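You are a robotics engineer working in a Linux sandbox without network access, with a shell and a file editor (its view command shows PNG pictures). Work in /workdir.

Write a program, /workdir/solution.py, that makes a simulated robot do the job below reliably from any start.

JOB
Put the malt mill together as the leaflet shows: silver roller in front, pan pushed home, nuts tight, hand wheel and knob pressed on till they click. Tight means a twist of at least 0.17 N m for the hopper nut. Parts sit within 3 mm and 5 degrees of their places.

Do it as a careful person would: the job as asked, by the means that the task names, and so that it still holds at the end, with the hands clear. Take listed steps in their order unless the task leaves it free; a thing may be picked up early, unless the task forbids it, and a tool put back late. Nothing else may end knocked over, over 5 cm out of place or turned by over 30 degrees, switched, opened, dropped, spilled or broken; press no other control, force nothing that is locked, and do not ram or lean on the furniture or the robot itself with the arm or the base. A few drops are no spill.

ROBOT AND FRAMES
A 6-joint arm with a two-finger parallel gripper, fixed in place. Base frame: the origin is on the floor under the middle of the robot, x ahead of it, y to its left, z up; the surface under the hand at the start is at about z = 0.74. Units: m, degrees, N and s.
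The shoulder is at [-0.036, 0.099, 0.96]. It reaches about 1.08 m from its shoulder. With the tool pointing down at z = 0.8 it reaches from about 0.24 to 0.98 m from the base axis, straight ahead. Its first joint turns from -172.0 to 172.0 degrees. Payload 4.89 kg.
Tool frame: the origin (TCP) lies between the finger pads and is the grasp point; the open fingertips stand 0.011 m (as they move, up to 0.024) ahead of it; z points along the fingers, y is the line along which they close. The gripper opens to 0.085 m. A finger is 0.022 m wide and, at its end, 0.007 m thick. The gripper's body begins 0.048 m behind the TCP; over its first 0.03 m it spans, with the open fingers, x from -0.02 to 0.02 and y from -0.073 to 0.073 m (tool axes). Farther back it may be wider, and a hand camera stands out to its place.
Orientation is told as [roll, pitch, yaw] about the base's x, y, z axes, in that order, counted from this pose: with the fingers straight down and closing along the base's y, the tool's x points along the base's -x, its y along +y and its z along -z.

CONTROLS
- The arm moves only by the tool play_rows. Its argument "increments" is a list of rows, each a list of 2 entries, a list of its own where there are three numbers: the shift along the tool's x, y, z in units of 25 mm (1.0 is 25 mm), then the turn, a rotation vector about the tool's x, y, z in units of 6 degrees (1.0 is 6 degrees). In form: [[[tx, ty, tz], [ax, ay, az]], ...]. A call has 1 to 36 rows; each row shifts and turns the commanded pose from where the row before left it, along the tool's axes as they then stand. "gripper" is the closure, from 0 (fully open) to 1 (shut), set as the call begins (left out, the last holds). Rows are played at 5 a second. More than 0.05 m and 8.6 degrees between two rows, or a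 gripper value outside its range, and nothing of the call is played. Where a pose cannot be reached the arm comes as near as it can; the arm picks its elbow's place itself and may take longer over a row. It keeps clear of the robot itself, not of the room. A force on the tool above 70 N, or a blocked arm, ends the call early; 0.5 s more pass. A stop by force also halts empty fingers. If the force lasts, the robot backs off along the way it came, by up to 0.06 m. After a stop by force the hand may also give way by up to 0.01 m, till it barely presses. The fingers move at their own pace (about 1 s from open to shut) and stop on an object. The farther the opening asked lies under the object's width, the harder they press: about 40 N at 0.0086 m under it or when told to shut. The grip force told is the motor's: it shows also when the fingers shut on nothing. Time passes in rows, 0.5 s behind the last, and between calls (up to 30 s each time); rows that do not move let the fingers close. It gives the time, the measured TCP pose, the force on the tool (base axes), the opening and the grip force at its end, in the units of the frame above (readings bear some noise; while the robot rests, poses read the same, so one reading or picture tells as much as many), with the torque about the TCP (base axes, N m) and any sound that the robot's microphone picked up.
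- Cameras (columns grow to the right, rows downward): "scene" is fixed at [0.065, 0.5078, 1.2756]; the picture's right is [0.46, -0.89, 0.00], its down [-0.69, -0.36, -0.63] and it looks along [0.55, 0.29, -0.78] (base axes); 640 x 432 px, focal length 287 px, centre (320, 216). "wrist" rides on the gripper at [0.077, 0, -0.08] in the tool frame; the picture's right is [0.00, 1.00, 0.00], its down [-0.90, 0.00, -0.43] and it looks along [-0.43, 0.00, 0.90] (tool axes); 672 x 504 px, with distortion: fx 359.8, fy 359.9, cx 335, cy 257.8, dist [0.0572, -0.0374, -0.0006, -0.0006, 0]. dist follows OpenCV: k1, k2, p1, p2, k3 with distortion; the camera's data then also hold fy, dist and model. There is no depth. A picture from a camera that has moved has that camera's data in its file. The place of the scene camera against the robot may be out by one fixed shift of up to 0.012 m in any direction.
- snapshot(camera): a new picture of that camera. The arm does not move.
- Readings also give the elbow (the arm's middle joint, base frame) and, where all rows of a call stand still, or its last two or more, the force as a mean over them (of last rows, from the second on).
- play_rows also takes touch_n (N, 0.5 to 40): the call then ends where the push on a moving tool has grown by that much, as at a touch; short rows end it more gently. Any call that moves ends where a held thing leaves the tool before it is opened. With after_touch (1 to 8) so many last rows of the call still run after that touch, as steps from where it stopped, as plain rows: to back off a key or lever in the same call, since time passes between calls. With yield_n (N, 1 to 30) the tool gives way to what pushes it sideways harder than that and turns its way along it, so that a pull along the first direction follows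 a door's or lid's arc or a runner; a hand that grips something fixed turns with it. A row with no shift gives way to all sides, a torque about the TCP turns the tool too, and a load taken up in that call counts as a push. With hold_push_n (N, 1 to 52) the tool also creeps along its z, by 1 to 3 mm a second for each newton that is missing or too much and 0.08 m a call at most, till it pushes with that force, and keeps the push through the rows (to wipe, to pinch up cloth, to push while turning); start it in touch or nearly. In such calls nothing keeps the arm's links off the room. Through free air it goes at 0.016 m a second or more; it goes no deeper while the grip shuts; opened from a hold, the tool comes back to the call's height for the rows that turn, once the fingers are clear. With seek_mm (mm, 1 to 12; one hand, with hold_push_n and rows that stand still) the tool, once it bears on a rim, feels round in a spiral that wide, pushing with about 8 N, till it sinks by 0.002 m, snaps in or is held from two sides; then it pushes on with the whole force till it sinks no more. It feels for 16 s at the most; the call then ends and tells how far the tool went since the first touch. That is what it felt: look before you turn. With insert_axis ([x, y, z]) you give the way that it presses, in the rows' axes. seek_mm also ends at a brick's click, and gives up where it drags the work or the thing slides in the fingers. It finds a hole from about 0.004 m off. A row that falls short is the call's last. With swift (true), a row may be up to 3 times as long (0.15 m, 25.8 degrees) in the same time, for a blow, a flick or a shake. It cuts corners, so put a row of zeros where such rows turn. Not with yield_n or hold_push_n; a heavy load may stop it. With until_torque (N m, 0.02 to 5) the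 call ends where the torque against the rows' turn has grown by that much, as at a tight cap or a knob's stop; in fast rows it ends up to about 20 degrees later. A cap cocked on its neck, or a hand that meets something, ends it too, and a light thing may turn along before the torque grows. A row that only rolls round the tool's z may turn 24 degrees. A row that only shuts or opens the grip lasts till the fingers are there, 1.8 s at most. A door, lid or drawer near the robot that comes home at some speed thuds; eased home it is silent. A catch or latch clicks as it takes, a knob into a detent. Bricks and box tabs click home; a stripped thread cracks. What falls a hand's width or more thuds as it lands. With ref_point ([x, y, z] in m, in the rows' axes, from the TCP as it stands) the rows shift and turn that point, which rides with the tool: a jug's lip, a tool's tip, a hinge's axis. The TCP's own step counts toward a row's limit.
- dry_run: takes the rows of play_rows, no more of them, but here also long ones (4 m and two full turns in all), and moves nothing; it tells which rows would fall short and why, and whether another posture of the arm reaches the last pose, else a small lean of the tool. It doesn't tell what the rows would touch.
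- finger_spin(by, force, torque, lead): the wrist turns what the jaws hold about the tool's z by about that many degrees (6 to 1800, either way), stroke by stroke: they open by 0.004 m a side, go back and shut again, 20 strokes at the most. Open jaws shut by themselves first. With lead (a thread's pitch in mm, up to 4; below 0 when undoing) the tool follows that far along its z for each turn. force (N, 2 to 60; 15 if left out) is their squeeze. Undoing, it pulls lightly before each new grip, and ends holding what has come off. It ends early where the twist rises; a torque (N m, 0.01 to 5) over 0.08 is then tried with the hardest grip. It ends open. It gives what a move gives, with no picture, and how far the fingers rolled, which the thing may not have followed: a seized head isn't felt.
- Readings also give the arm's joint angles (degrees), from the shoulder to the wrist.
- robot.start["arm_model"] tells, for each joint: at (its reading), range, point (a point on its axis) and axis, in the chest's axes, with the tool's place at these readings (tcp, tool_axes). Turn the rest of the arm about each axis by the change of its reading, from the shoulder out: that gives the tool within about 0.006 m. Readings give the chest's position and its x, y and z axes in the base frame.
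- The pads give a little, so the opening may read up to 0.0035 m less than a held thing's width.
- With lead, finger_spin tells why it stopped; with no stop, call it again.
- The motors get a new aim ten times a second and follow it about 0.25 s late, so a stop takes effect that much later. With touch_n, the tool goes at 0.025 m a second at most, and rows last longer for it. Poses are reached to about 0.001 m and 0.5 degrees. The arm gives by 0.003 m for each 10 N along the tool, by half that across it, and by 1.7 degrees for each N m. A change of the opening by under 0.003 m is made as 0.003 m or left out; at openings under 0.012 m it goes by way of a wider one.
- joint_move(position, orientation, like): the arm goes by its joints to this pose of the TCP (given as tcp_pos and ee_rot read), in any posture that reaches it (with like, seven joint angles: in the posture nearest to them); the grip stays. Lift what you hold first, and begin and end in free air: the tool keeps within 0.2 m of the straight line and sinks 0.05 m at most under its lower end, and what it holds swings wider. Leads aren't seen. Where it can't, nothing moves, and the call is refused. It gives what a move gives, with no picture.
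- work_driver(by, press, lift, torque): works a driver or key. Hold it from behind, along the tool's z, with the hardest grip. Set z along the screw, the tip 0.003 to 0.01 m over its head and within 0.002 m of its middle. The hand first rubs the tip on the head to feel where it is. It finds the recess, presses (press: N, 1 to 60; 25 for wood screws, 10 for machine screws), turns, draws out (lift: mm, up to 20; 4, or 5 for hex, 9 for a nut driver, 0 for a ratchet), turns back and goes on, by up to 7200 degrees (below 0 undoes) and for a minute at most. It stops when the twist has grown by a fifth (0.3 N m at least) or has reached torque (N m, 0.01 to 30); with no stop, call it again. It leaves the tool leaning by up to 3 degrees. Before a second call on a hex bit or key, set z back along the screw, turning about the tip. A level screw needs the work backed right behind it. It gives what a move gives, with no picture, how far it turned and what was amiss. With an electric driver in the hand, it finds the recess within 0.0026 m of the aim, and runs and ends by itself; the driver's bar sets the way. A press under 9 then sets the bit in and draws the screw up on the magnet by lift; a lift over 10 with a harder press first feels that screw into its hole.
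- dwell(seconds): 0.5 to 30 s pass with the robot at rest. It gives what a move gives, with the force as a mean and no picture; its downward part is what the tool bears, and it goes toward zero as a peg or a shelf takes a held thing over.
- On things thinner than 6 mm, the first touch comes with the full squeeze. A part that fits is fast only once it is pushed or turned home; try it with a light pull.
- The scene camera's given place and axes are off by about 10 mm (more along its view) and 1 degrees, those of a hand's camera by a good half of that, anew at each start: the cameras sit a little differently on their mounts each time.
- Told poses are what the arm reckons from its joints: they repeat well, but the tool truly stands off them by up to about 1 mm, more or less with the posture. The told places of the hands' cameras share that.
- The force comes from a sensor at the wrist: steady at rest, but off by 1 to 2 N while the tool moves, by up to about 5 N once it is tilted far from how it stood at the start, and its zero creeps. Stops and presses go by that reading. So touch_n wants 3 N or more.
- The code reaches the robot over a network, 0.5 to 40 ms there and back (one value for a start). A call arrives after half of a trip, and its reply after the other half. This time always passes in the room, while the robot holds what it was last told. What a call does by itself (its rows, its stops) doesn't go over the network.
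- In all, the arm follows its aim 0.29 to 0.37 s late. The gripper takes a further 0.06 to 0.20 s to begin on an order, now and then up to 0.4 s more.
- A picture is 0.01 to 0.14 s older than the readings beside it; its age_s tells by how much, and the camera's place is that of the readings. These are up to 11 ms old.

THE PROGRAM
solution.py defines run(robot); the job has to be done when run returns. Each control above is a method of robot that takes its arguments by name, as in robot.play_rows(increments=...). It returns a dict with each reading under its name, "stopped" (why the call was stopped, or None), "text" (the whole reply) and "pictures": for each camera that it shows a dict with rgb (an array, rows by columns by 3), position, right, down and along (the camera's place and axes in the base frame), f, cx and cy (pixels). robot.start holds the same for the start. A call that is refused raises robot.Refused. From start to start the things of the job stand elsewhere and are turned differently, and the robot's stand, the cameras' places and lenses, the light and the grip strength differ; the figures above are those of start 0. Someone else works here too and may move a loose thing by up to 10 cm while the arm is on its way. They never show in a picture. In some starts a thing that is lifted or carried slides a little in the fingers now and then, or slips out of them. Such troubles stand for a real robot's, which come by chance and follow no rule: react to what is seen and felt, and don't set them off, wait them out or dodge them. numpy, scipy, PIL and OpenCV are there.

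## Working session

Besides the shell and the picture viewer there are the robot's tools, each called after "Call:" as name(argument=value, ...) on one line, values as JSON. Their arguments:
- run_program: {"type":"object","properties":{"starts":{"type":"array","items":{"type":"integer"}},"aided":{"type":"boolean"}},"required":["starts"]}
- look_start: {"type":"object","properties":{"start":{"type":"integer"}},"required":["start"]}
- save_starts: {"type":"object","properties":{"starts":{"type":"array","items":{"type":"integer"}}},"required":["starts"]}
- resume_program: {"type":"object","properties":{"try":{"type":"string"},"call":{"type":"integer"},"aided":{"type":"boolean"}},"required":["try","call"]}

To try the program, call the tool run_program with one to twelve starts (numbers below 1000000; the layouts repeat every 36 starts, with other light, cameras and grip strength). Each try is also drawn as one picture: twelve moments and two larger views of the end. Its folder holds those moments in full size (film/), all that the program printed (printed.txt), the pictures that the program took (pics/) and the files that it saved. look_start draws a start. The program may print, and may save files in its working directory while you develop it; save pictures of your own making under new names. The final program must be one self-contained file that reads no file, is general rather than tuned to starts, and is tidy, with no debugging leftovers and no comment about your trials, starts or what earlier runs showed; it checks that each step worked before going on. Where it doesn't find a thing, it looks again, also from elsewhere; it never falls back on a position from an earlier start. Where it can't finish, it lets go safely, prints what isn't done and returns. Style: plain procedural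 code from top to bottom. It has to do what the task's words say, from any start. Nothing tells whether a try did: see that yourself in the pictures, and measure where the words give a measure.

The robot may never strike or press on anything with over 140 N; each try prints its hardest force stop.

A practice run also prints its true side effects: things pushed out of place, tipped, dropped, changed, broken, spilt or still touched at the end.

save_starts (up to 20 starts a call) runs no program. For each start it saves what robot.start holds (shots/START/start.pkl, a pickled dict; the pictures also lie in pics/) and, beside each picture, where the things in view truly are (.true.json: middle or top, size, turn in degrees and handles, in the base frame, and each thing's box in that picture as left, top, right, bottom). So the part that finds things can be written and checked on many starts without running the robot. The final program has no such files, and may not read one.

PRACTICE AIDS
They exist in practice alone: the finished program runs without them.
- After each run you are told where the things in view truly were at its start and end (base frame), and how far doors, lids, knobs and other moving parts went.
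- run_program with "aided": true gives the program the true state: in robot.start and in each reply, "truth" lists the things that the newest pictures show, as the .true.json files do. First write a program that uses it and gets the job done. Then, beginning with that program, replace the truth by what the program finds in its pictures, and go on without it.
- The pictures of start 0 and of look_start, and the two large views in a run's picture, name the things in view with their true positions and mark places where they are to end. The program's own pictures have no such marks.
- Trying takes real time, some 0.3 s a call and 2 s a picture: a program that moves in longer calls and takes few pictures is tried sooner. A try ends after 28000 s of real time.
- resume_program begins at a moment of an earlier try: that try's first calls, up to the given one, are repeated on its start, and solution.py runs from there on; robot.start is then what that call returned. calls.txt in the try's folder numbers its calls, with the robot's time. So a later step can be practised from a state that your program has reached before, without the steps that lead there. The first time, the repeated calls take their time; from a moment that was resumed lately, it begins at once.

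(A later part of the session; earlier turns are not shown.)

```bash
cd /workdir && ls && ls dev dev/src && wc -l dev/src/* && cat dev/build.sh && cat dev/src/10_base.py dev/src/20_parts.py
```

```text
dev
pics
runs
shots
solution.py
start0
dev:
build.sh
cal0.pkl
cal17.pkl
crop.py
d1.py
d2.py
d3.py
dbg.py
dims.py
e1.py
e2.py
e3.py
e4.py
e5.py
e6.py
e7.py
e7h.py
e8.py
e9.py
finds.py
geo.py
inhand.py
lay.py
lg.sh
lib0.py
load.py
mont.py
raw.py
scenes0.png
scenes1.png
scenes2.png
show.py
src
src_030
ssum.sh
stat.py
stress.py
sub.py
sum.sh
t1.py
t10.py
t11.py
t12.py
t13.py
t14.py
t15.py
t16.py
t2.py
t3.py
t4.py
t5.py
t6.py
t7.py
t8.py
t9.py
v.png
v1.png
v2.png

dev/src:
10_base.py
20_parts.py
25_arm.py
30_fit.py
35_view.py
40_things.py
50_find.py
52_stray.py
55_survey.py
60_plan.py
65_frame.py
70_steps.py
80_mount.py
  227 dev/src/10_base.py
  122 dev/src/20_parts.py
  281 dev/src/25_arm.py
  134 dev/src/30_fit.py
   83 dev/src/35_view.py
  102 dev/src/40_things.py
  256 dev/src/50_find.py
  109 dev/src/52_stray.py
  149 dev/src/55_survey.py
   63 dev/src/60_plan.py
   59 dev/src/65_frame.py
  161 dev/src/70_steps.py
  218 dev/src/80_mount.py
 1964 total
#!/bin/bash
cd /workdir; cat dev/src/*.py "$@" > solution.py; python3 -c "import ast;ast.parse(open('solution.py').read())"; wc -l solution.py
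"""Assemble the malt mill as its leaflet shows.

Every part has a solid model. The wrist camera is calibrated on the mill's frame; parts are
found by colour and located by fitting their model's edges, on the table, in the hand and on
the mill. Grasps are chosen by reach and clearance, and every insertion is felt and looked at.
Lengths are metres and angles degrees, except that the part models are written in millimetres.
"""
from functools import lru_cache
from types import SimpleNamespace

import cv2
import numpy as np
from scipy import ndimage
from scipy.spatial import ConvexHull
from scipy.spatial.transform import Rotation

MM = 0.001
EX, EY, EZ = np.eye(3)
COLOURS = ['table', 'green', 'yellow', 'red', 'pale', 'black', 'edge', 'mixed']


# ---------------------------------------------------------------- poses (4 x 4 matrices)

def shift(x=0.0, y=0.0, z=0.0):
    pose = np.eye(4)
    pose[:3, 3] = x, y, z
    return pose


def turn(axis, degrees):
    x, y, z = np.radians(degrees) * np.asarray(axis, float)
    pose = np.eye(4)
    pose[:3, :3] = cv2.Rodrigues(np.array([x, y, z]))[0]
    return pose


def twist(step):
    """The pose for a shift (first three numbers) and a rotation vector in radians."""
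    return shift(*step[:3]) @ turn(np.degrees(step[3:]), 1.0)


def inverse(pose):
    back = np.eye(4)
    back[:3, :3] = pose[:3, :3].T
    back[:3, 3] = -pose[:3, :3].T @ pose[:3, 3]
    return back


def apply(pose, points):
    return np.asarray(points) @ pose[:3, :3].T + pose[:3, 3]


def rotation_vector(pose):
    return Rotation.from_matrix(pose[:3, :3]).as_rotvec(degrees=True)


def gap(a, b):
    """Distance and angle between two poses."""
    return np.linalg.norm(a[:3, 3] - b[:3, 3]), np.linalg.norm(rotation_vector(inverse(a) @ b))


def heading(vector):
    return np.degrees(np.arctan2(vector[1], vector[0]))


def wrap(degrees):
    return (degrees + 180.0) % 360.0 - 180.0


def unit(vectors):
    return vectors / (np.linalg.norm(vectors, axis=-1, keepdims=True) + 1e-12)


def angle_between(a, b):
    return np.degrees(np.arccos(np.clip(unit(a) @ unit(b), -1, 1)))


# ---------------------------------------------------------------- solid models

def solid(corners, colour):
    """A convex solid with its face planes and its sharp edges."""
    corners = np.array(corners, float) * MM
    hull = ConvexHull(corners)
    edges = []
    for face, neighbours in enumerate(hull.neighbors):
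        for k, other in enumerate(neighbours):
            if other > face and hull.equations[face, :3] @ hull.equations[other, :3] < 0.97:
                edges.append(corners[np.delete(hull.simplices[face], k)])
    planes = np.unique(hull.equations.round(7), axis=0)
    return SimpleNamespace(corners=corners[hull.vertices], planes=planes, edges=edges,
                           low=corners.min(0), high=corners.max(0), colour=colour, profile=None)


def box(xs, ys, zs, colour):
    return solid([(x, y, z) for x in xs for y in ys for z in zs], colour)


def bounding_box(solids):
    corners = np.vstack([body.corners for body in solids]) / MM
    return box(*zip(corners.min(0), corners.max(0)), None)


def slab(half_x, half_y, zs, cut, colour):
    """A centred plate whose four corners are cut off."""
    outline = [(half_x - cut, half_y), (half_x, half_y - cut)]
    return solid([(i * x, j * y, z) for x, y in outline for i in (-1, 1) for j in (-1, 1)
                  for z in zs], colour)


def lathe(profile, colour, place=None):
    """A convex solid of revolution about z; profile lists (radius, height)."""
    place = np.eye(4) if place is None else place
    angles = np.linspace(0, 2 * np.pi, 24, endpoint=False)
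    corners = [(r * np.cos(a), r * np.sin(a), z) for r, z in profile for a in angles]
    body = solid(apply(place, np.array(corners) * MM) / MM, colour)
    body.edges, body.profile, body.place = [], np.array(profile, float) * MM, place
    return body


def ring(radius, place):
    """Points and tangents along a circle about the z axis of a pose."""
    angles = np.linspace(0, 2 * np.pi, int(np.clip(radius / MM * 3, 14, 90)), endpoint=False)
    outward = np.c_[np.cos(angles), np.sin(angles), 0 * angles]
    return apply(place, radius * outward), np.cross(EZ, outward) @ place[:3, :3].T


def along_line(a, b, spacing=2.5 * MM):
    """Points and tangents along an edge, short of its ends."""
    count = int(np.linalg.norm(b - a) / spacing)
    share = (np.arange(count)[:, None] + 0.5) / max(count, 1)
    return a + share * (b - a), np.tile(unit(b - a), (count, 1))


def depth_outside(body, points):
    return (points @ body.planes[:, :3].T + body.planes[:, 3]).max(axis=1)


def distance_outside(body, points):
    """A close lower bound of the distance from a solid; negative inside it."""
    depth = depth_outside(body, points)
    from_box = np.linalg.norm(points - np.clip(points, body.low, body.high), axis=1)
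    return np.where(depth > 0, np.maximum(depth, from_box), depth)


def outer_edges(solids):
    """Points and tangents along the edges that stand out of a union of solids."""
    lines = [along_line(a, b) for body in solids for a, b in body.edges]
    lines += [ring(r, body.place @ shift(z=z)) for body in solids if body.profile is not None
              for r, z in body.profile]
    points, tangents = np.hsplit(np.vstack([np.hstack(line) for line in lines]), 2)
    across = unit(np.cross(tangents, (0.31, 0.52, 0.8)))
    buried = np.zeros(len(points))
    for a in np.linspace(0, 2 * np.pi, 24, endpoint=False):
        probes = points + 0.6 * MM * (np.cos(a) * across + np.sin(a) * np.cross(tangents, across))
        buried += np.min([depth_outside(body, probes) for body in solids], axis=0) < 1e-7
    keep = np.flatnonzero(buried < 10.5)
    keep = keep[np.unique((points[keep] / (1.2 * MM)).round(), axis=0, return_index=True)[1]]
    return np.c_[points[keep], tangents[keep]]


def model(solids, holes=()):
    """A part: convex solids, points on its edges and coloured points on its faces."""
    faces, colours, weights = [], [], []
    for body in solids:
        points = surface_points(body)
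        for other in solids:
            if other is not body:
                points = points[depth_outside(other, points) > 0.2 * MM]
        faces.append(points)
        colours += [COLOURS.index(body.colour)] * len(points)
        weights += [max(len(points), 1) ** -0.5] * len(points)
    edges = np.vstack([outer_edges(solids)] + [
        np.hstack(ring(radius * MM, shift(*np.array(centre) * MM))) for centre, radius in holes])
    corners = np.vstack([body.corners for body in solids])
    return SimpleNamespace(solids=solids, edge=edges[:, :3], tangent=edges[:, 3:], bound=bounding_box(solids),
                           face=np.vstack(faces), colour=np.array(colours), weight=np.array(weights),
                           corners=corners[ConvexHull(corners).vertices],
                           skin=np.vstack([surface_points(body, (30 / np.ptp(corners, axis=0).max()) ** 2)
                                           for body in solids]),
                           middle=(corners.min(0) + corners.max(0)) / 2,
                           size=corners.max(0) - corners.min(0))


def surface_points(body, density=1 / (4 * MM) ** 2):
    hull = ConvexHull(body.corners)
    triangles = body.corners[hull.simplices]
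    sides = triangles[:, 1:] - triangles[:, :1]
    area = np.linalg.norm(np.cross(sides[:, 0], sides[:, 1]), axis=1) / 2
    count = int(np.clip(area.sum() * density, 20, 400))
    index = np.arange(count) + 0.5
    chosen = np.searchsorted(np.cumsum(area) / area.sum(), index / count)
    weights = np.c_[index * 0.7548777 % 1, index * 0.5698403 % 1]
    weights = np.where(weights.sum(1, keepdims=True) > 1, 1 - weights, weights)
    return triangles[chosen, 0] + np.einsum('nk,nkd->nd', weights, sides[chosen])


def hidden(solids, points, eye, margin=-0.25 * MM):
    """Which points have one of the solids, grown by the margin, between them and the eye."""
    blocked = np.zeros(len(points), bool)
    for body in solids:
        at_point = points @ body.planes[:, :3].T + body.planes[:, 3] - margin
        at_eye = body.planes[:, :3] @ eye + body.planes[:, 3] - margin
        rate = at_eye - at_point
        rate[np.abs(rate) < 1e-12] = 1e-12
        crossing = -at_point / rate
        enter = np.where(rate < 0, crossing, 0).max(axis=1)
        leave = np.where(rate > 0, crossing, 1).min(axis=1)
        blocked |= np.maximum(enter, 0) < np.minimum(leave, 1)
    return blocked


def outline_of_round_solids(part, eye):
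    """Points and tangents along the lines where the line of sight grazes a round solid."""
    lines = [np.zeros((0, 6))]
    for body in part.solids:
        if body.profile is None:
            continue
        local = apply(inverse(body.place), eye)
        for (r0, z0), (r1, z1) in zip(body.profile[:-1], body.profile[1:]):
            if abs(r1 - r0) > 1e-6 or np.hypot(*local[:2]) < 1.2 * r0:
                continue
            for side in (-1, 1):
                a = np.arctan2(local[1], local[0]) + side * np.arccos(r0 / np.hypot(*local[:2]))
                ends = [(r0 * np.cos(a), r0 * np.sin(a), z) for z in (z0, z1)]
                lines.append(np.hstack(along_line(*apply(body.place, ends), 1.5 * MM)))
    return np.vstack(lines)


# ---------------------------------------------------------------- the parts
# Each stands on z = 0. The frame's open front faces -y, and its shafts run along x.

SIDES = (-1, 1)
STUD_X, SLOT_Y, SHAFT_Z, CHEEK_TOP = 64.0, 16.5, 85.0, 113.0


def frame_model():
    solids = [box((-83, 83), (-70, 70), (3, 11), 'green'), box((-29, 29), (48, 54), (11, 59.7), 'green')]
    for side in SIDES:
        xs = side * 29, side * 79
        solids.append(box(xs, (-45, 45), (11, 80), 'green'))
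        for a, b in (-45, -22), (-11, 11), (22, 45):
            section = (a, 80), (b, 80), (a, 111), (b, 111), (a + 2, CHEEK_TOP), (b - 2, CHEEK_TOP)
            solids.append(solid([(x, y, z) for x in xs for y, z in section], 'green'))
        solids.append(lathe([(3, CHEEK_TOP), (3, 136)], 'pale', shift(side * STUD_X * MM)))
    return model(solids)


def pan_model():
    solids = [slab(27.3, 50, (0, 2.5), 1.2, 'pale'), box((-5.4, 5.4), (-75.5, -50), (12, 39.5), 'black')]
    for side in SIDES:
        solids.append(box((side * 24.9, side * 27.3), (-48.8, 48.8), (0, 41.7), 'pale'))
        solids.append(box((-26.1, 26.1), (side * 47.6, side * 50), (0, 41.7), 'pale'))
    return model(solids)


def roller_model(colour):
    """Its axis is x, with the collar at +x."""
    axis = shift(z=16 * MM) @ turn(EY, 90)
    return model([lathe([(16, -27), (16, 27)], colour, axis), lathe([(5, -76.3), (5, 81)], 'pale', axis),
                  lathe([(8, 81), (8, 85)], 'pale', axis), lathe([(4, 85), (4, 97.7)], 'pale', axis)])


def keeper_model():
    legs = [box((-11, 11), (side * 11.8, side * 21.2), (0.5, 21.5), 'yellow') for side in SIDES]
    return model([slab(11, 34, (21.5, 29.5), 2, 'yellow')] + legs, [((0, 0, 29.5), 3.6)])


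def hopper_model():
    solids = []
    for side in SIDES:
        wall = (50, 74), (50, 46.5), (13, 0)
        slope = (50, 46.5), (47.2, 47.5), (13, 0), (10.2, 1)
        solids += [
            box((side * 27, side * 76), (-24, 24), (0, 4), 'pale'),
            solid([(side * x, k * y, z) for x in (24.2, 27) for k in SIDES for y, z in wall], 'pale'),
            box((-27, 27), (side * 47.2, side * 50), (46.5, 74), 'pale'),
            solid([(k * 27, side * y, z) for k in SIDES for y, z in slope], 'pale')]
    return model(solids, [((side * STUD_X, 0, 4), 3.6) for side in SIDES])


def guard_model():
    solids = [box((-7.2, 7.2), (-5.6, 5.6), (3.5, 22.7), 'red')]
    solids += [box((-22.5, 22.5), (side * 38, side * 46), (0, 3.5), 'red') for side in SIDES]
    solids += [box((x - 1.8, x + 1.8), (-38, 38), (0, 3.5), 'red') for x in np.linspace(-20.7, 20.7, 5)]
    return model(solids)


def lid_model():
    return model([box((-28, 28), (-51, 51), (6, 9), 'black'), box((-23, 23), (-46, 46), (0, 6), 'black'),
                  lathe([(9, 9), (9, 25), (7, 27)], 'black')])


def nut_model():
    return model([lathe([(8.5, 0), (8.5, 8)], 'black'),
                  lathe([(12.5, 8), (12.5, 22.7), (11.2, 24)], 'black')])


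def knob_model():
    return model([lathe([(14, 0), (14, 24.7), (12.7, 26)], 'yellow')], [((0, 0, 0), 4.6)])


def wheel_model():
    """Its handle is at +x."""
    return model([lathe([(40, 0), (40, 9)], 'red'), lathe([(11, 9), (11, 26.8), (9.8, 28)], 'red'),
                  lathe([(6, 9), (6, 38.5), (4.5, 40)], 'black', shift(32 * MM))])


def rest_model():
    return model([box((-35, 35), (-70, 70), (0, 7), 'pale')])


def leaflet_model():
    """A card on a wedge that leans back from its lower edge."""
    return model([solid([(x, y, z) for x in (-210, 210) for y, z in ((0, 0), (150, 259), (150, 0))], 'mixed')])


def hand_solids(opening):
    """Fingers, linkage and body of the gripper in the tool frame, at an opening in mm."""
    inner, tip = opening / 2, fingertip(opening)
    solids = [box((-20, 20), (-38, 38), (-78, -62), 'black'), lathe([(40, -145), (40, -78)], 'black')]
    pad = (inner, tip), (inner + 7, tip), (inner + 13, tip - 28), (inner, tip - 38), (inner + 13, tip - 38)
    joint = (inner + 2, tip - 38), (inner + 13, tip - 30), (inner + 31, tip - 48), (inner + 2, tip - 51), \
        (inner + 31, tip - 57)
    inner_link = (inner + 1, tip - 41), (inner + 14, tip - 41), (7, -78), (20, -78)
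    outer_link = (inner + 31, tip - 50), (inner + 19, tip - 50), (70, -70), (68, -92), (30, -92)
    for side in SIDES:
        for section, half in (pad, 11), (joint, 13.5), (inner_link, 19.5), (outer_link, 12):
            solids.append(solid([(k * half, side * y, z) for k in SIDES for y, z in section], 'black'))
    return solids


def fingertip(opening):
    """How far the fingertips stand ahead of the TCP, in mm, at an opening in mm."""
    return np.sqrt(57.5 ** 2 - (opening / 2 - 5.7) ** 2) - 33.2


@lru_cache(maxsize=None)
def hand_model(opening):
    """The gripper's solids, and spheres (x, y, z, radius) round it, its camera and the wrist."""
    solids = hand_solids(opening)
    skin = [body.corners for body in solids[2:]]
    skin += [along_line(a, b, 6 * MM)[0] for body in solids[2:] for a, b in body.edges]
    skin = np.vstack(skin + [solids[0].corners, ring(0.058, shift(z=-0.082))[0]])
    skin = skin[np.unique((skin / (3 * MM)).round(), axis=0, return_index=True)[1]]
    spheres = [(0, 0, z, 56) for z in (-120, -150, -180)] + [(0, 0, -215, 58), (0, 0, -250, 62)]
    spheres += [(82, y, -91, 34) for y in (-8, 8)] + [(50, 0, -115, 22)]
    return SimpleNamespace(solids=solids, bound=bounding_box(solids),
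                           spheres=np.vstack([np.c_[skin, np.zeros(len(skin))], np.array(spheres) * MM]))
```

```bash
cd /workdir && cat dev/src/25_arm.py dev/src/30_fit.py
```

```text
# ---------------------------------------------------------------- the arm

SHOULDER = np.array([0.06, 0.0, 0.96])
UPPER_ARM, FOREARM, SIDE_STEP, WRIST_STEP, WRIST_TO_TCP = 0.425, 0.392, 0.134, 0.1, 0.242
MAST = np.array([-0.1, -0.18, 0.0])
JOINT_LIMITS = np.array([(-104, 118), (-90, 105), (14, 152), (-60, 265), (20, 160), (-170, 170)])
FINGERS_DOWN = turn(EY, 180)
FULL_OPENING = 85.0
TABLE_HEIGHT = 0.74
STILL = [[0.0, 0.0, 0.0], [0.0, 0.0, 0.0]]

# What the program knows: the robot's last reading, the camera's calibration and the things.
now = SimpleNamespace()


class Failed(Exception):
    """A step did not work."""


def joints_for(tool):
    """Joint angles for a tool pose with the elbow up and clear of the stand's mast, or None."""
    z = tool[:3, 2]
    wrist = tool[:3, 3] - WRIST_TO_TCP * z - SHOULDER
    radius = np.hypot(*wrist[:2])
    if radius < 0.3:
        return None
    base = np.arctan2(wrist[1], wrist[0]) - np.arcsin(SIDE_STEP / radius)
    out, side = np.array([np.cos(base), np.sin(base), 0]), np.array([-np.sin(base), np.cos(base), 0])
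    link = unit(np.cross(z, side))
    reach, height = (wrist - WRIST_STEP * link) @ out, (wrist - WRIST_STEP * link)[2]
    cosine = (reach ** 2 + height ** 2 - UPPER_ARM ** 2 - FOREARM ** 2) / (2 * UPPER_ARM * FOREARM)
    if abs(cosine) > 1 or reach < 0.2:
        return None
    elbow = np.arccos(cosine)
    lift = np.arctan2(reach, height) - np.arctan2(FOREARM * np.sin(elbow), UPPER_ARM + FOREARM * cosine)
    at_elbow = (SHOULDER + UPPER_ARM * np.sin(lift) * out - MAST)[:2]
    if min(np.linalg.norm(at_elbow + way * side[:2]) for way in (0, 0.07, SIDE_STEP)) < 0.125:
        return None
    joints = np.degrees([base, lift, elbow, lift + elbow + np.arctan2(link[2], link @ out),
                         np.arccos(np.clip(z @ side, -1, 1)),
                         np.arctan2(-tool[:3, 0] @ np.cross(z, link), -tool[:3, 0] @ link)])
    return joints if np.all((joints > JOINT_LIMITS[:, 0]) & (joints < JOINT_LIMITS[:, 1])) else None


def arm_chain(joints):
    """Poses of the elbow, the first wrist joint and the tool."""
    base, lift, elbow, pitch, sway, roll = joints
    at_elbow = shift(*SHOULDER) @ turn(EZ, base) @ turn(EY, lift) @ shift(z=UPPER_ARM)
    at_wrist = at_elbow @ turn(EY, elbow) @ shift(z=FOREARM) @ turn(EY, -pitch)
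    tool = at_wrist @ shift(WRIST_STEP, SIDE_STEP) @ turn(EX, 90 - sway) @ FINGERS_DOWN
    return at_elbow, at_wrist, tool @ turn(EZ, roll) @ shift(z=WRIST_TO_TCP)


def outward(point):
    """Heading and distance of a point from the arm's first axis."""
    offset = np.asarray(point[:2]) - SHOULDER[:2]
    return heading(offset), np.linalg.norm(offset)


def polar(direction, radius, z):
    return shift(*SHOULDER[:2]) @ turn(EZ, direction) @ shift(radius, 0, z)


def distance_to(things, spheres):
    """The least distance between spheres (x, y, z, radius) and the things, up to 4 cm."""
    least = 0.04
    for thing in things:
        if thing.pose is None:
            continue
        local = apply(inverse(thing.pose), spheres[:, :3])
        near = distance_outside(thing.model.bound, local) - spheres[:, 3] < least
        if near.any():
            for body in thing.model.solids:
                least = min(least, (distance_outside(body, local[near]) - spheres[near, 3]).min())
    return least


def part_spheres(part, pose):
    points = apply(pose, np.vstack([part.corners, part.edge[::4], part.face[::2]]))
    return np.c_[points, np.zeros(len(points))]


def inside_by(outline, points):
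    return -(np.atleast_2d(points)[:, :2] @ outline[:, :2].T + outline[:, 2]).max(axis=1)


def clearance(tool, opening, but=(), load=None):
    """How far the hand, the arm and a load (model, pose in the hand) stay from everything."""
    joints = joints_for(tool)
    if joints is None:
        return -1.0
    hand = hand_model(round(opening)).spheres
    at_elbow, at_wrist, _ = arm_chain(joints)
    arm = [at_wrist[:3, 3], apply(at_wrist, [0, SIDE_STEP, 0]), (at_elbow[:3, 3] + at_wrist[:3, 3]) / 2]
    spheres = np.vstack([np.c_[apply(tool, hand[:, :3]), hand[:, 3]], np.c_[arm, [0.065] * 3]])
    if now.room is not None and (inside_by(now.room, spheres) - spheres[:, 3]).min() < -0.03:
        return -1.0
    if load is not None:
        spheres = np.vstack([spheres, part_spheres(load[0], tool @ load[1])])
    things = [thing for thing in now.things if thing is not now.held and not any(thing is b for b in but)]
    return min((spheres[:, 2] - spheres[:, 3]).min() - now.table, distance_to(things, spheres))


def read(reply):
    now.reply, now.heard = reply, now.heard + str(reply.get('heard', ''))
    now.stop = reply.get('stopped') or next((key for key in reply if key.startswith('out of reach')), '')
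    now.tool = shift(*reply['tcp_pos'])
    now.tool[:3, :3] = Rotation.from_euler('xyz', reply['ee_rot'], degrees=True).as_matrix()
    now.tool = now.tool @ FINGERS_DOWN
    now.opening = reply['grip_width'] / MM
    now.force, now.torque = np.array(reply['force']), np.array(reply['torque'])


def line(start, end, step=0.04, angle=7.5):
    """Poses after `start` along a straight line to `end`."""
    spin = rotation_vector(inverse(start) @ end)
    way = end[:3, 3] - start[:3, 3]
    count = max(1, int(np.ceil(max(np.linalg.norm(way) / step, np.linalg.norm(spin) / angle))))
    return [shift(*way * k / count) @ start @ turn(spin, k / count) for k in range(1, count + 1)]


def swing(start, end):
    """Close-set poses after `start` as the joints turn evenly to `end`."""
    first, last = joints_for(start), joints_for(end)
    count = 2 + int(np.abs((last - first) * (2.5, 2, 1.5, 1, 1, 0.7)).max())
    return [arm_chain(first + share * (last - first))[2] for share in np.linspace(0, 1, count)[1:-1]] + [end]


def thinned(start, poses):
    """As few of the close-set poses as rows allow."""
    kept = [start]
    for pose, following in zip(poses, poses[1:]):
        distance, angle = gap(kept[-1], following)
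        if distance > 0.04 or angle > 7.5:
            kept += line(kept[-1], pose, 0.045, 8.0)
    return kept[1:] + line(kept[-1], poses[-1], 0.045, 8.0)


def play(poses, rest=0, **options):
    """Aim the tool through the poses and rest for some rows; tells whether nothing stopped it."""
    steps = [inverse(a) @ b for a, b in zip([now.aim] + poses, poses)]
    rows = [[(step[:3, 3] / 0.025).tolist(), (rotation_vector(step) / 6).tolist()] for step in steps]
    rows += [STILL] * rest
    for first in range(0, len(rows), 36):
        read(now.robot.play_rows(increments=rows[first:first + 36], **options))
        if now.stop:
            now.aim = now.tool
            return False
    now.aim = poses[-1] if poses else now.aim
    return True


def move(goal, step=0.04, **options):
    return play(line(now.aim, goal, step), **options)


def settle(goal):
    """Go to a pose in free air and take out what the arm misses it by, in its smallest steps."""
    move(goal, 0.01, rest=1)
    for _ in range(3):
        way = np.round((goal[:3, 3] - now.tool[:3, 3]) / MM * 0.85) * MM
        spin = np.round(rotation_vector(goal @ inverse(now.tool)) / 0.5 * 0.8) * 0.5
        if not way.any() and not spin.any():
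            break
        aim = turn(spin, 1.0) @ now.aim
        aim[:3, 3] = now.aim[:3, 3] + way
        move(aim, rest=1)
    now.aim = shift(*goal[:3, 3] - now.aim[:3, 3]) @ now.aim


def nudge(way, step=0.04, **options):
    """Shift the tool by a vector of the base frame."""
    return move(shift(*way) @ now.aim, step, **options)


def feel(way, step, force):
    """Shift the tool until it presses on something twice at one spot; tells whether it got through."""
    start, along, got = now.aim, unit(way), -np.inf
    for _ in range(6):
        if move(shift(*way) @ start, step, touch_n=force):
            return True
        before, got = got, along @ (now.tool[:3, 3] - start[:3, 3])
        if 'on the row' not in now.stop:
            break
        now.aim = shift(*along * got) @ start
        if got < before + 0.8 * MM:
            break
    return False


def closure(opening):
    return float(np.clip(1 - opening / FULL_OPENING, 0, 1))


def set_fingers(opening):
    play([], rest=1, gripper=closure(opening))


def drawn_in(tool, way):
    """The pose shifted towards the robot."""
    return shift(*-way * turn(EZ, outward(tool[:3, 3])[0])[:3, 0]) @ tool


def raised(tool, height):
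    """The pose at least that high, drawn in as far as the arm's reach demands."""
    for way in np.arange(0, 0.3, 0.015):
        pose = shift(z=max(height - tool[2, 3], 0)) @ drawn_in(tool, way)
        if joints_for(pose) is not None:
            return pose
    return None


def is_clear(poses, opening, margin):
    """Whether the hand and its load keep a margin along close-set poses."""
    load = None if now.held is None else (now.held.model, now.in_hand)
    index = 0
    while index < len(poses):
        room = clearance(poses[index], opening, load=load)
        if room < margin:
            return False
        index += 1 + int((room - margin) / 0.007)
    return True


def route(goal, opening, margin):
    """The legs of the lowest clear way to the goal: up, across by the joints and down."""
    load = None if now.held is None else (now.held.model, now.in_hand)
    if joints_for(goal) is None:
        return None
    near_ends = [min(clearance(pose, opening, load=load), 0.004) - 0.0015 for pose in (now.aim, goal)]
    lowest = min(now.aim[2, 3], goal[2, 3])
    if np.linalg.norm(now.aim[:2, 3] - goal[:2, 3]) > 0.06:
        lowest = max(lowest, now.table + 0.13)
    for height in np.r_[lowest, np.arange(lowest + 0.02, now.table + 0.5, 0.02)]:
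        up, over = raised(now.aim, height), raised(goal, height)
        if up is None or over is None or not all(is_clear([pose], opening, margin) for pose in (up, over)):
            continue
        rise, sink = line(now.aim, up, 0.004), line(over, goal, 0.004)
        if not is_clear(rise, opening, near_ends[0]) or not is_clear(sink, opening, near_ends[1]):
            continue
        for radius in np.inf, 0.65, 0.52:
            first, last = (drawn_in(pose, max(outward(pose[:3, 3])[1] - radius, 0)) for pose in (up, over))
            if joints_for(first) is not None and joints_for(last) is not None:
                across = [line(up, first, 0.007), swing(first, last), line(last, over, 0.007)]
                if all(is_clear(leg, opening, margin) for leg in across):
                    return [rise] + across + [sink]
    return None


def edge_upwards():
    """Where the hand is hemmed in, feel a little way up; tells whether it moved."""
    higher = raised(now.aim, now.aim[2, 3] + 0.035)
    if higher is None or is_clear([now.aim], now.opening, 0.01):
        return False
    return feel(higher[:3, 3] - now.aim[:3, 3], 0.004, 8)


def travel(goal, opening=None):
    """Go to a pose clear of everything known, with the fingers set to an opening on the way."""
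    widest = now.opening if opening is None else max(opening, now.opening)
    for _ in range(5):
        legs = route(goal, widest, 0.016) or route(goal, widest, 0.006)
        if legs is not None or not edge_upwards():
            break
    if legs is None:
        raise Failed('no clear way for the arm')
    poses = [now.aim]
    for leg in legs:
        if len(leg) > 1 or not np.allclose(poses[-1], leg[0], atol=1e-5):
            poses += thinned(poses[-1], leg) + [leg[-1]] * 2
    options = {} if opening is None else {'gripper': closure(opening)}
    if not play(poses[1:] or [goal], **options):
        raise Failed('the arm was stopped on its way: %s' % now.stop)


def camera_aim(target, distance, direction, dip):
    """The tool pose whose camera looks at a point along a heading, dipping under the level."""
    tool = turn(EZ, direction) @ turn(EY, dip - 64.5) @ FINGERS_DOWN
    return shift(*(target - apply(tool, [0.077 - 0.43 * distance, 0, -0.08 + 0.903 * distance]))) @ tool


# ---------------------------------------------------------------- pictures and edge fitting

# How far a thing may be from where it is believed: shifts along and turns about x, y and z.
UNCALIBRATED = 0.01, 0.01, 0.01, 0.5, 0.5, 8.0
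ROUGHLY = 0.008, 0.008, 0.002, 0.1, 0.1, 8.0
ANYHOW = 0.004, 0.004, 0.004, 6.0, 6.0, 6.0
ON_TABLE = 0.01, 0.01, 0.0002, 0.05, 0.05, 5.0
ON_SEAT = 0.001, 0.001, 0.001, 0.5, 0.5, 0.5
SLIDING = 0.004, 0.001, 0.004, 0.05, 0.05, 0.05
TILTING = 0.004, 0.001, 0.004, 1.0, 4.0, 1.0


def project(view, points):
    """Pixels of base-frame points."""
    local = apply(inverse(view.pose), points)
    depth = np.maximum(local[:, 2], 1e-4)
    x, y = local[:, 0] / depth, local[:, 1] / depth
    k1, k2, p1, p2, k3 = view.dist
    r2 = np.minimum(x * x + y * y, 2.0)
    scale = 1 + r2 * (k1 + r2 * (k2 + r2 * k3))
    u = x * scale + 2 * p1 * x * y + p2 * (r2 + 2 * x * x)
    v = y * scale + p1 * (r2 + 2 * y * y) + 2 * p2 * x * y
    pixels = np.c_[u, v] * view.focal + view.centre
    pixels[(local[:, 2] < 0.01) | (r2 >= 2.0)] = -1000
    return pixels


def in_picture(view, pixels, border=4):
    rows, columns = view.free.shape
    u, v = np.round(pixels).astype(int).T
    inside = (u >= border) & (u < columns - border) & (v >= border) & (v < rows - border)
    inside[inside] = view.free[v[inside], u[inside]]
    return inside


def sample(image, pixels):
    pixels = pixels.astype(np.float32)
    return cv2.remap(image, pixels[..., 0], pixels[..., 1], cv2.INTER_LINEAR,
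                     borderMode=cv2.BORDER_REPLICATE)


def seen(view, part, pose, points, others=()):
    """Which of a part's points show in the picture; others lists (model, pose) in the way."""
    placed = apply(pose, points)
    shown = in_picture(view, project(view, placed))
    eye = view.pose[:3, 3]
    shown[shown] = ~hidden(part.solids, points[shown], apply(inverse(pose), eye))
    for other, other_pose in view.hand + list(others):
        if other is not part:
            back = inverse(other_pose)
            local, local_eye = apply(back, placed), apply(back, eye)
            near = shown & hidden([other.bound], local, local_eye, MM)
            if near.any():
                shown[near] = ~hidden(other.solids, local[near], local_eye, 0.7 * MM)
    return shown


def visible_edges(view, part, pose, others=()):
    grazing = outline_of_round_solids(part, apply(inverse(pose), view.pose[:3, 3]))
    points = np.vstack([part.edge, grazing[:, :3]])
    tangents = np.vstack([part.tangent, grazing[:, 3:]])
    shown = seen(view, part, pose, points, others)
    return points[shown], tangents[shown]


def measure_edges(view, pose, points, tangents, reach):
    """Search across each edge point for the picture's edge: pixels, normals, offsets, strength."""
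    pixels = project(view, apply(pose, points))
    along = unit(project(view, apply(pose, points + 0.5 * MM * tangents)) - pixels)
    normals = np.c_[-along[:, 1], along[:, 0]]
    steps = np.arange(-np.ceil(reach) - 1.5, np.ceil(reach) + 1.51, 0.5)
    across = pixels[:, None] + steps[None, :, None] * normals[:, None]
    profile = sum(sample(view.smooth, across + k * along[:, None]) for k in (-1.5, 0, 1.5)) / 3
    slope = np.linalg.norm(profile[:, 2:] - profile[:, :-2], axis=2)
    left, centre, right = slope[:, :-2], slope[:, 1:-1], slope[:, 2:]
    peak = (centre >= left) & (centre > right)
    nearness = np.exp(-0.5 * (steps[2:-2] / (0.6 * reach)) ** 2)
    best = np.argmax(peak * np.sqrt(centre) * nearness, axis=1)
    index = np.arange(len(best)), best
    a, b, c = left[index], centre[index], right[index]
    offsets = steps[2:-2][best] + 0.25 * np.clip((a - c) / (a - 2 * b + c - 1e-6), -1, 1)
    return pixels, normals, offsets, b * peak[index]


def on_edge(view, offsets, strength):
    return (np.abs(offsets) < 1.0) & (strength > 3.0 * view.noise)


def edge_weights(view, offsets, strength, reach):
    clear = np.clip((strength - 2.0 * view.noise) / (4.0 * view.noise + 6.0), 0, 1)
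    return clear / (1 + (offsets / (0.25 * reach)) ** 2)


def edge_jacobian(view, placed, normals, pivot):
    """How far edge points move along their normals per shift and turn about a pivot pose."""
    pixels = project(view, placed)
    by_shift = np.stack([((project(view, placed + 1e-5 * axis) - pixels) * normals).sum(1) / 1e-5
                         for axis in pivot[:3, :3].T], axis=1)
    return np.c_[by_shift, np.cross(apply(inverse(pivot), placed), by_shift)]


def fit(views, part, pose, spread, reaches=(8, 6, 4, 3, 2, 2), others=(), axes=None):
    """Refine a part's pose on the edges in the pictures.

    spread holds how far the part may be from the given pose: three shifts in metres and three
    turns in degrees, along the axes of the pose `axes` (the base's if left out).
    Returns the pose and the share of its visible edges that lie on edges of the pictures.
    """
    spread = np.r_[spread[:3], np.radians(spread[3:])] + 1e-9
    pivot = np.eye(4) if axes is None else axes.copy()
    moved, share = np.zeros(6), 0.0
    for reach in reaches:
        edges = [visible_edges(view, part, pose, others) for view in views]
        if sum(len(points) for points, _ in edges) < 15:
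            return pose, 0.0
        for _ in range(2):
            pivot[:3, 3] = apply(pose, part.middle)
            matrix, vector, matched = np.eye(6), -moved / spread, []
            for view, (points, tangents) in zip(views, edges):
                if not len(points):
                    continue
                _, normals, offsets, strength = measure_edges(view, pose, points, tangents, reach)
                weights = edge_weights(view, offsets, strength, reach)
                jacobian = edge_jacobian(view, apply(pose, points), normals, pivot) * spread
                matrix += jacobian.T @ (jacobian * weights[:, None])
                vector += jacobian.T @ (weights * offsets)
                matched.append(on_edge(view, offsets, strength))
            step = np.linalg.solve(matrix, vector) * spread
            moved += step
            pose = pivot @ twist(step) @ inverse(pivot) @ pose
            share = np.concatenate(matched).mean()
    return pose, share
```

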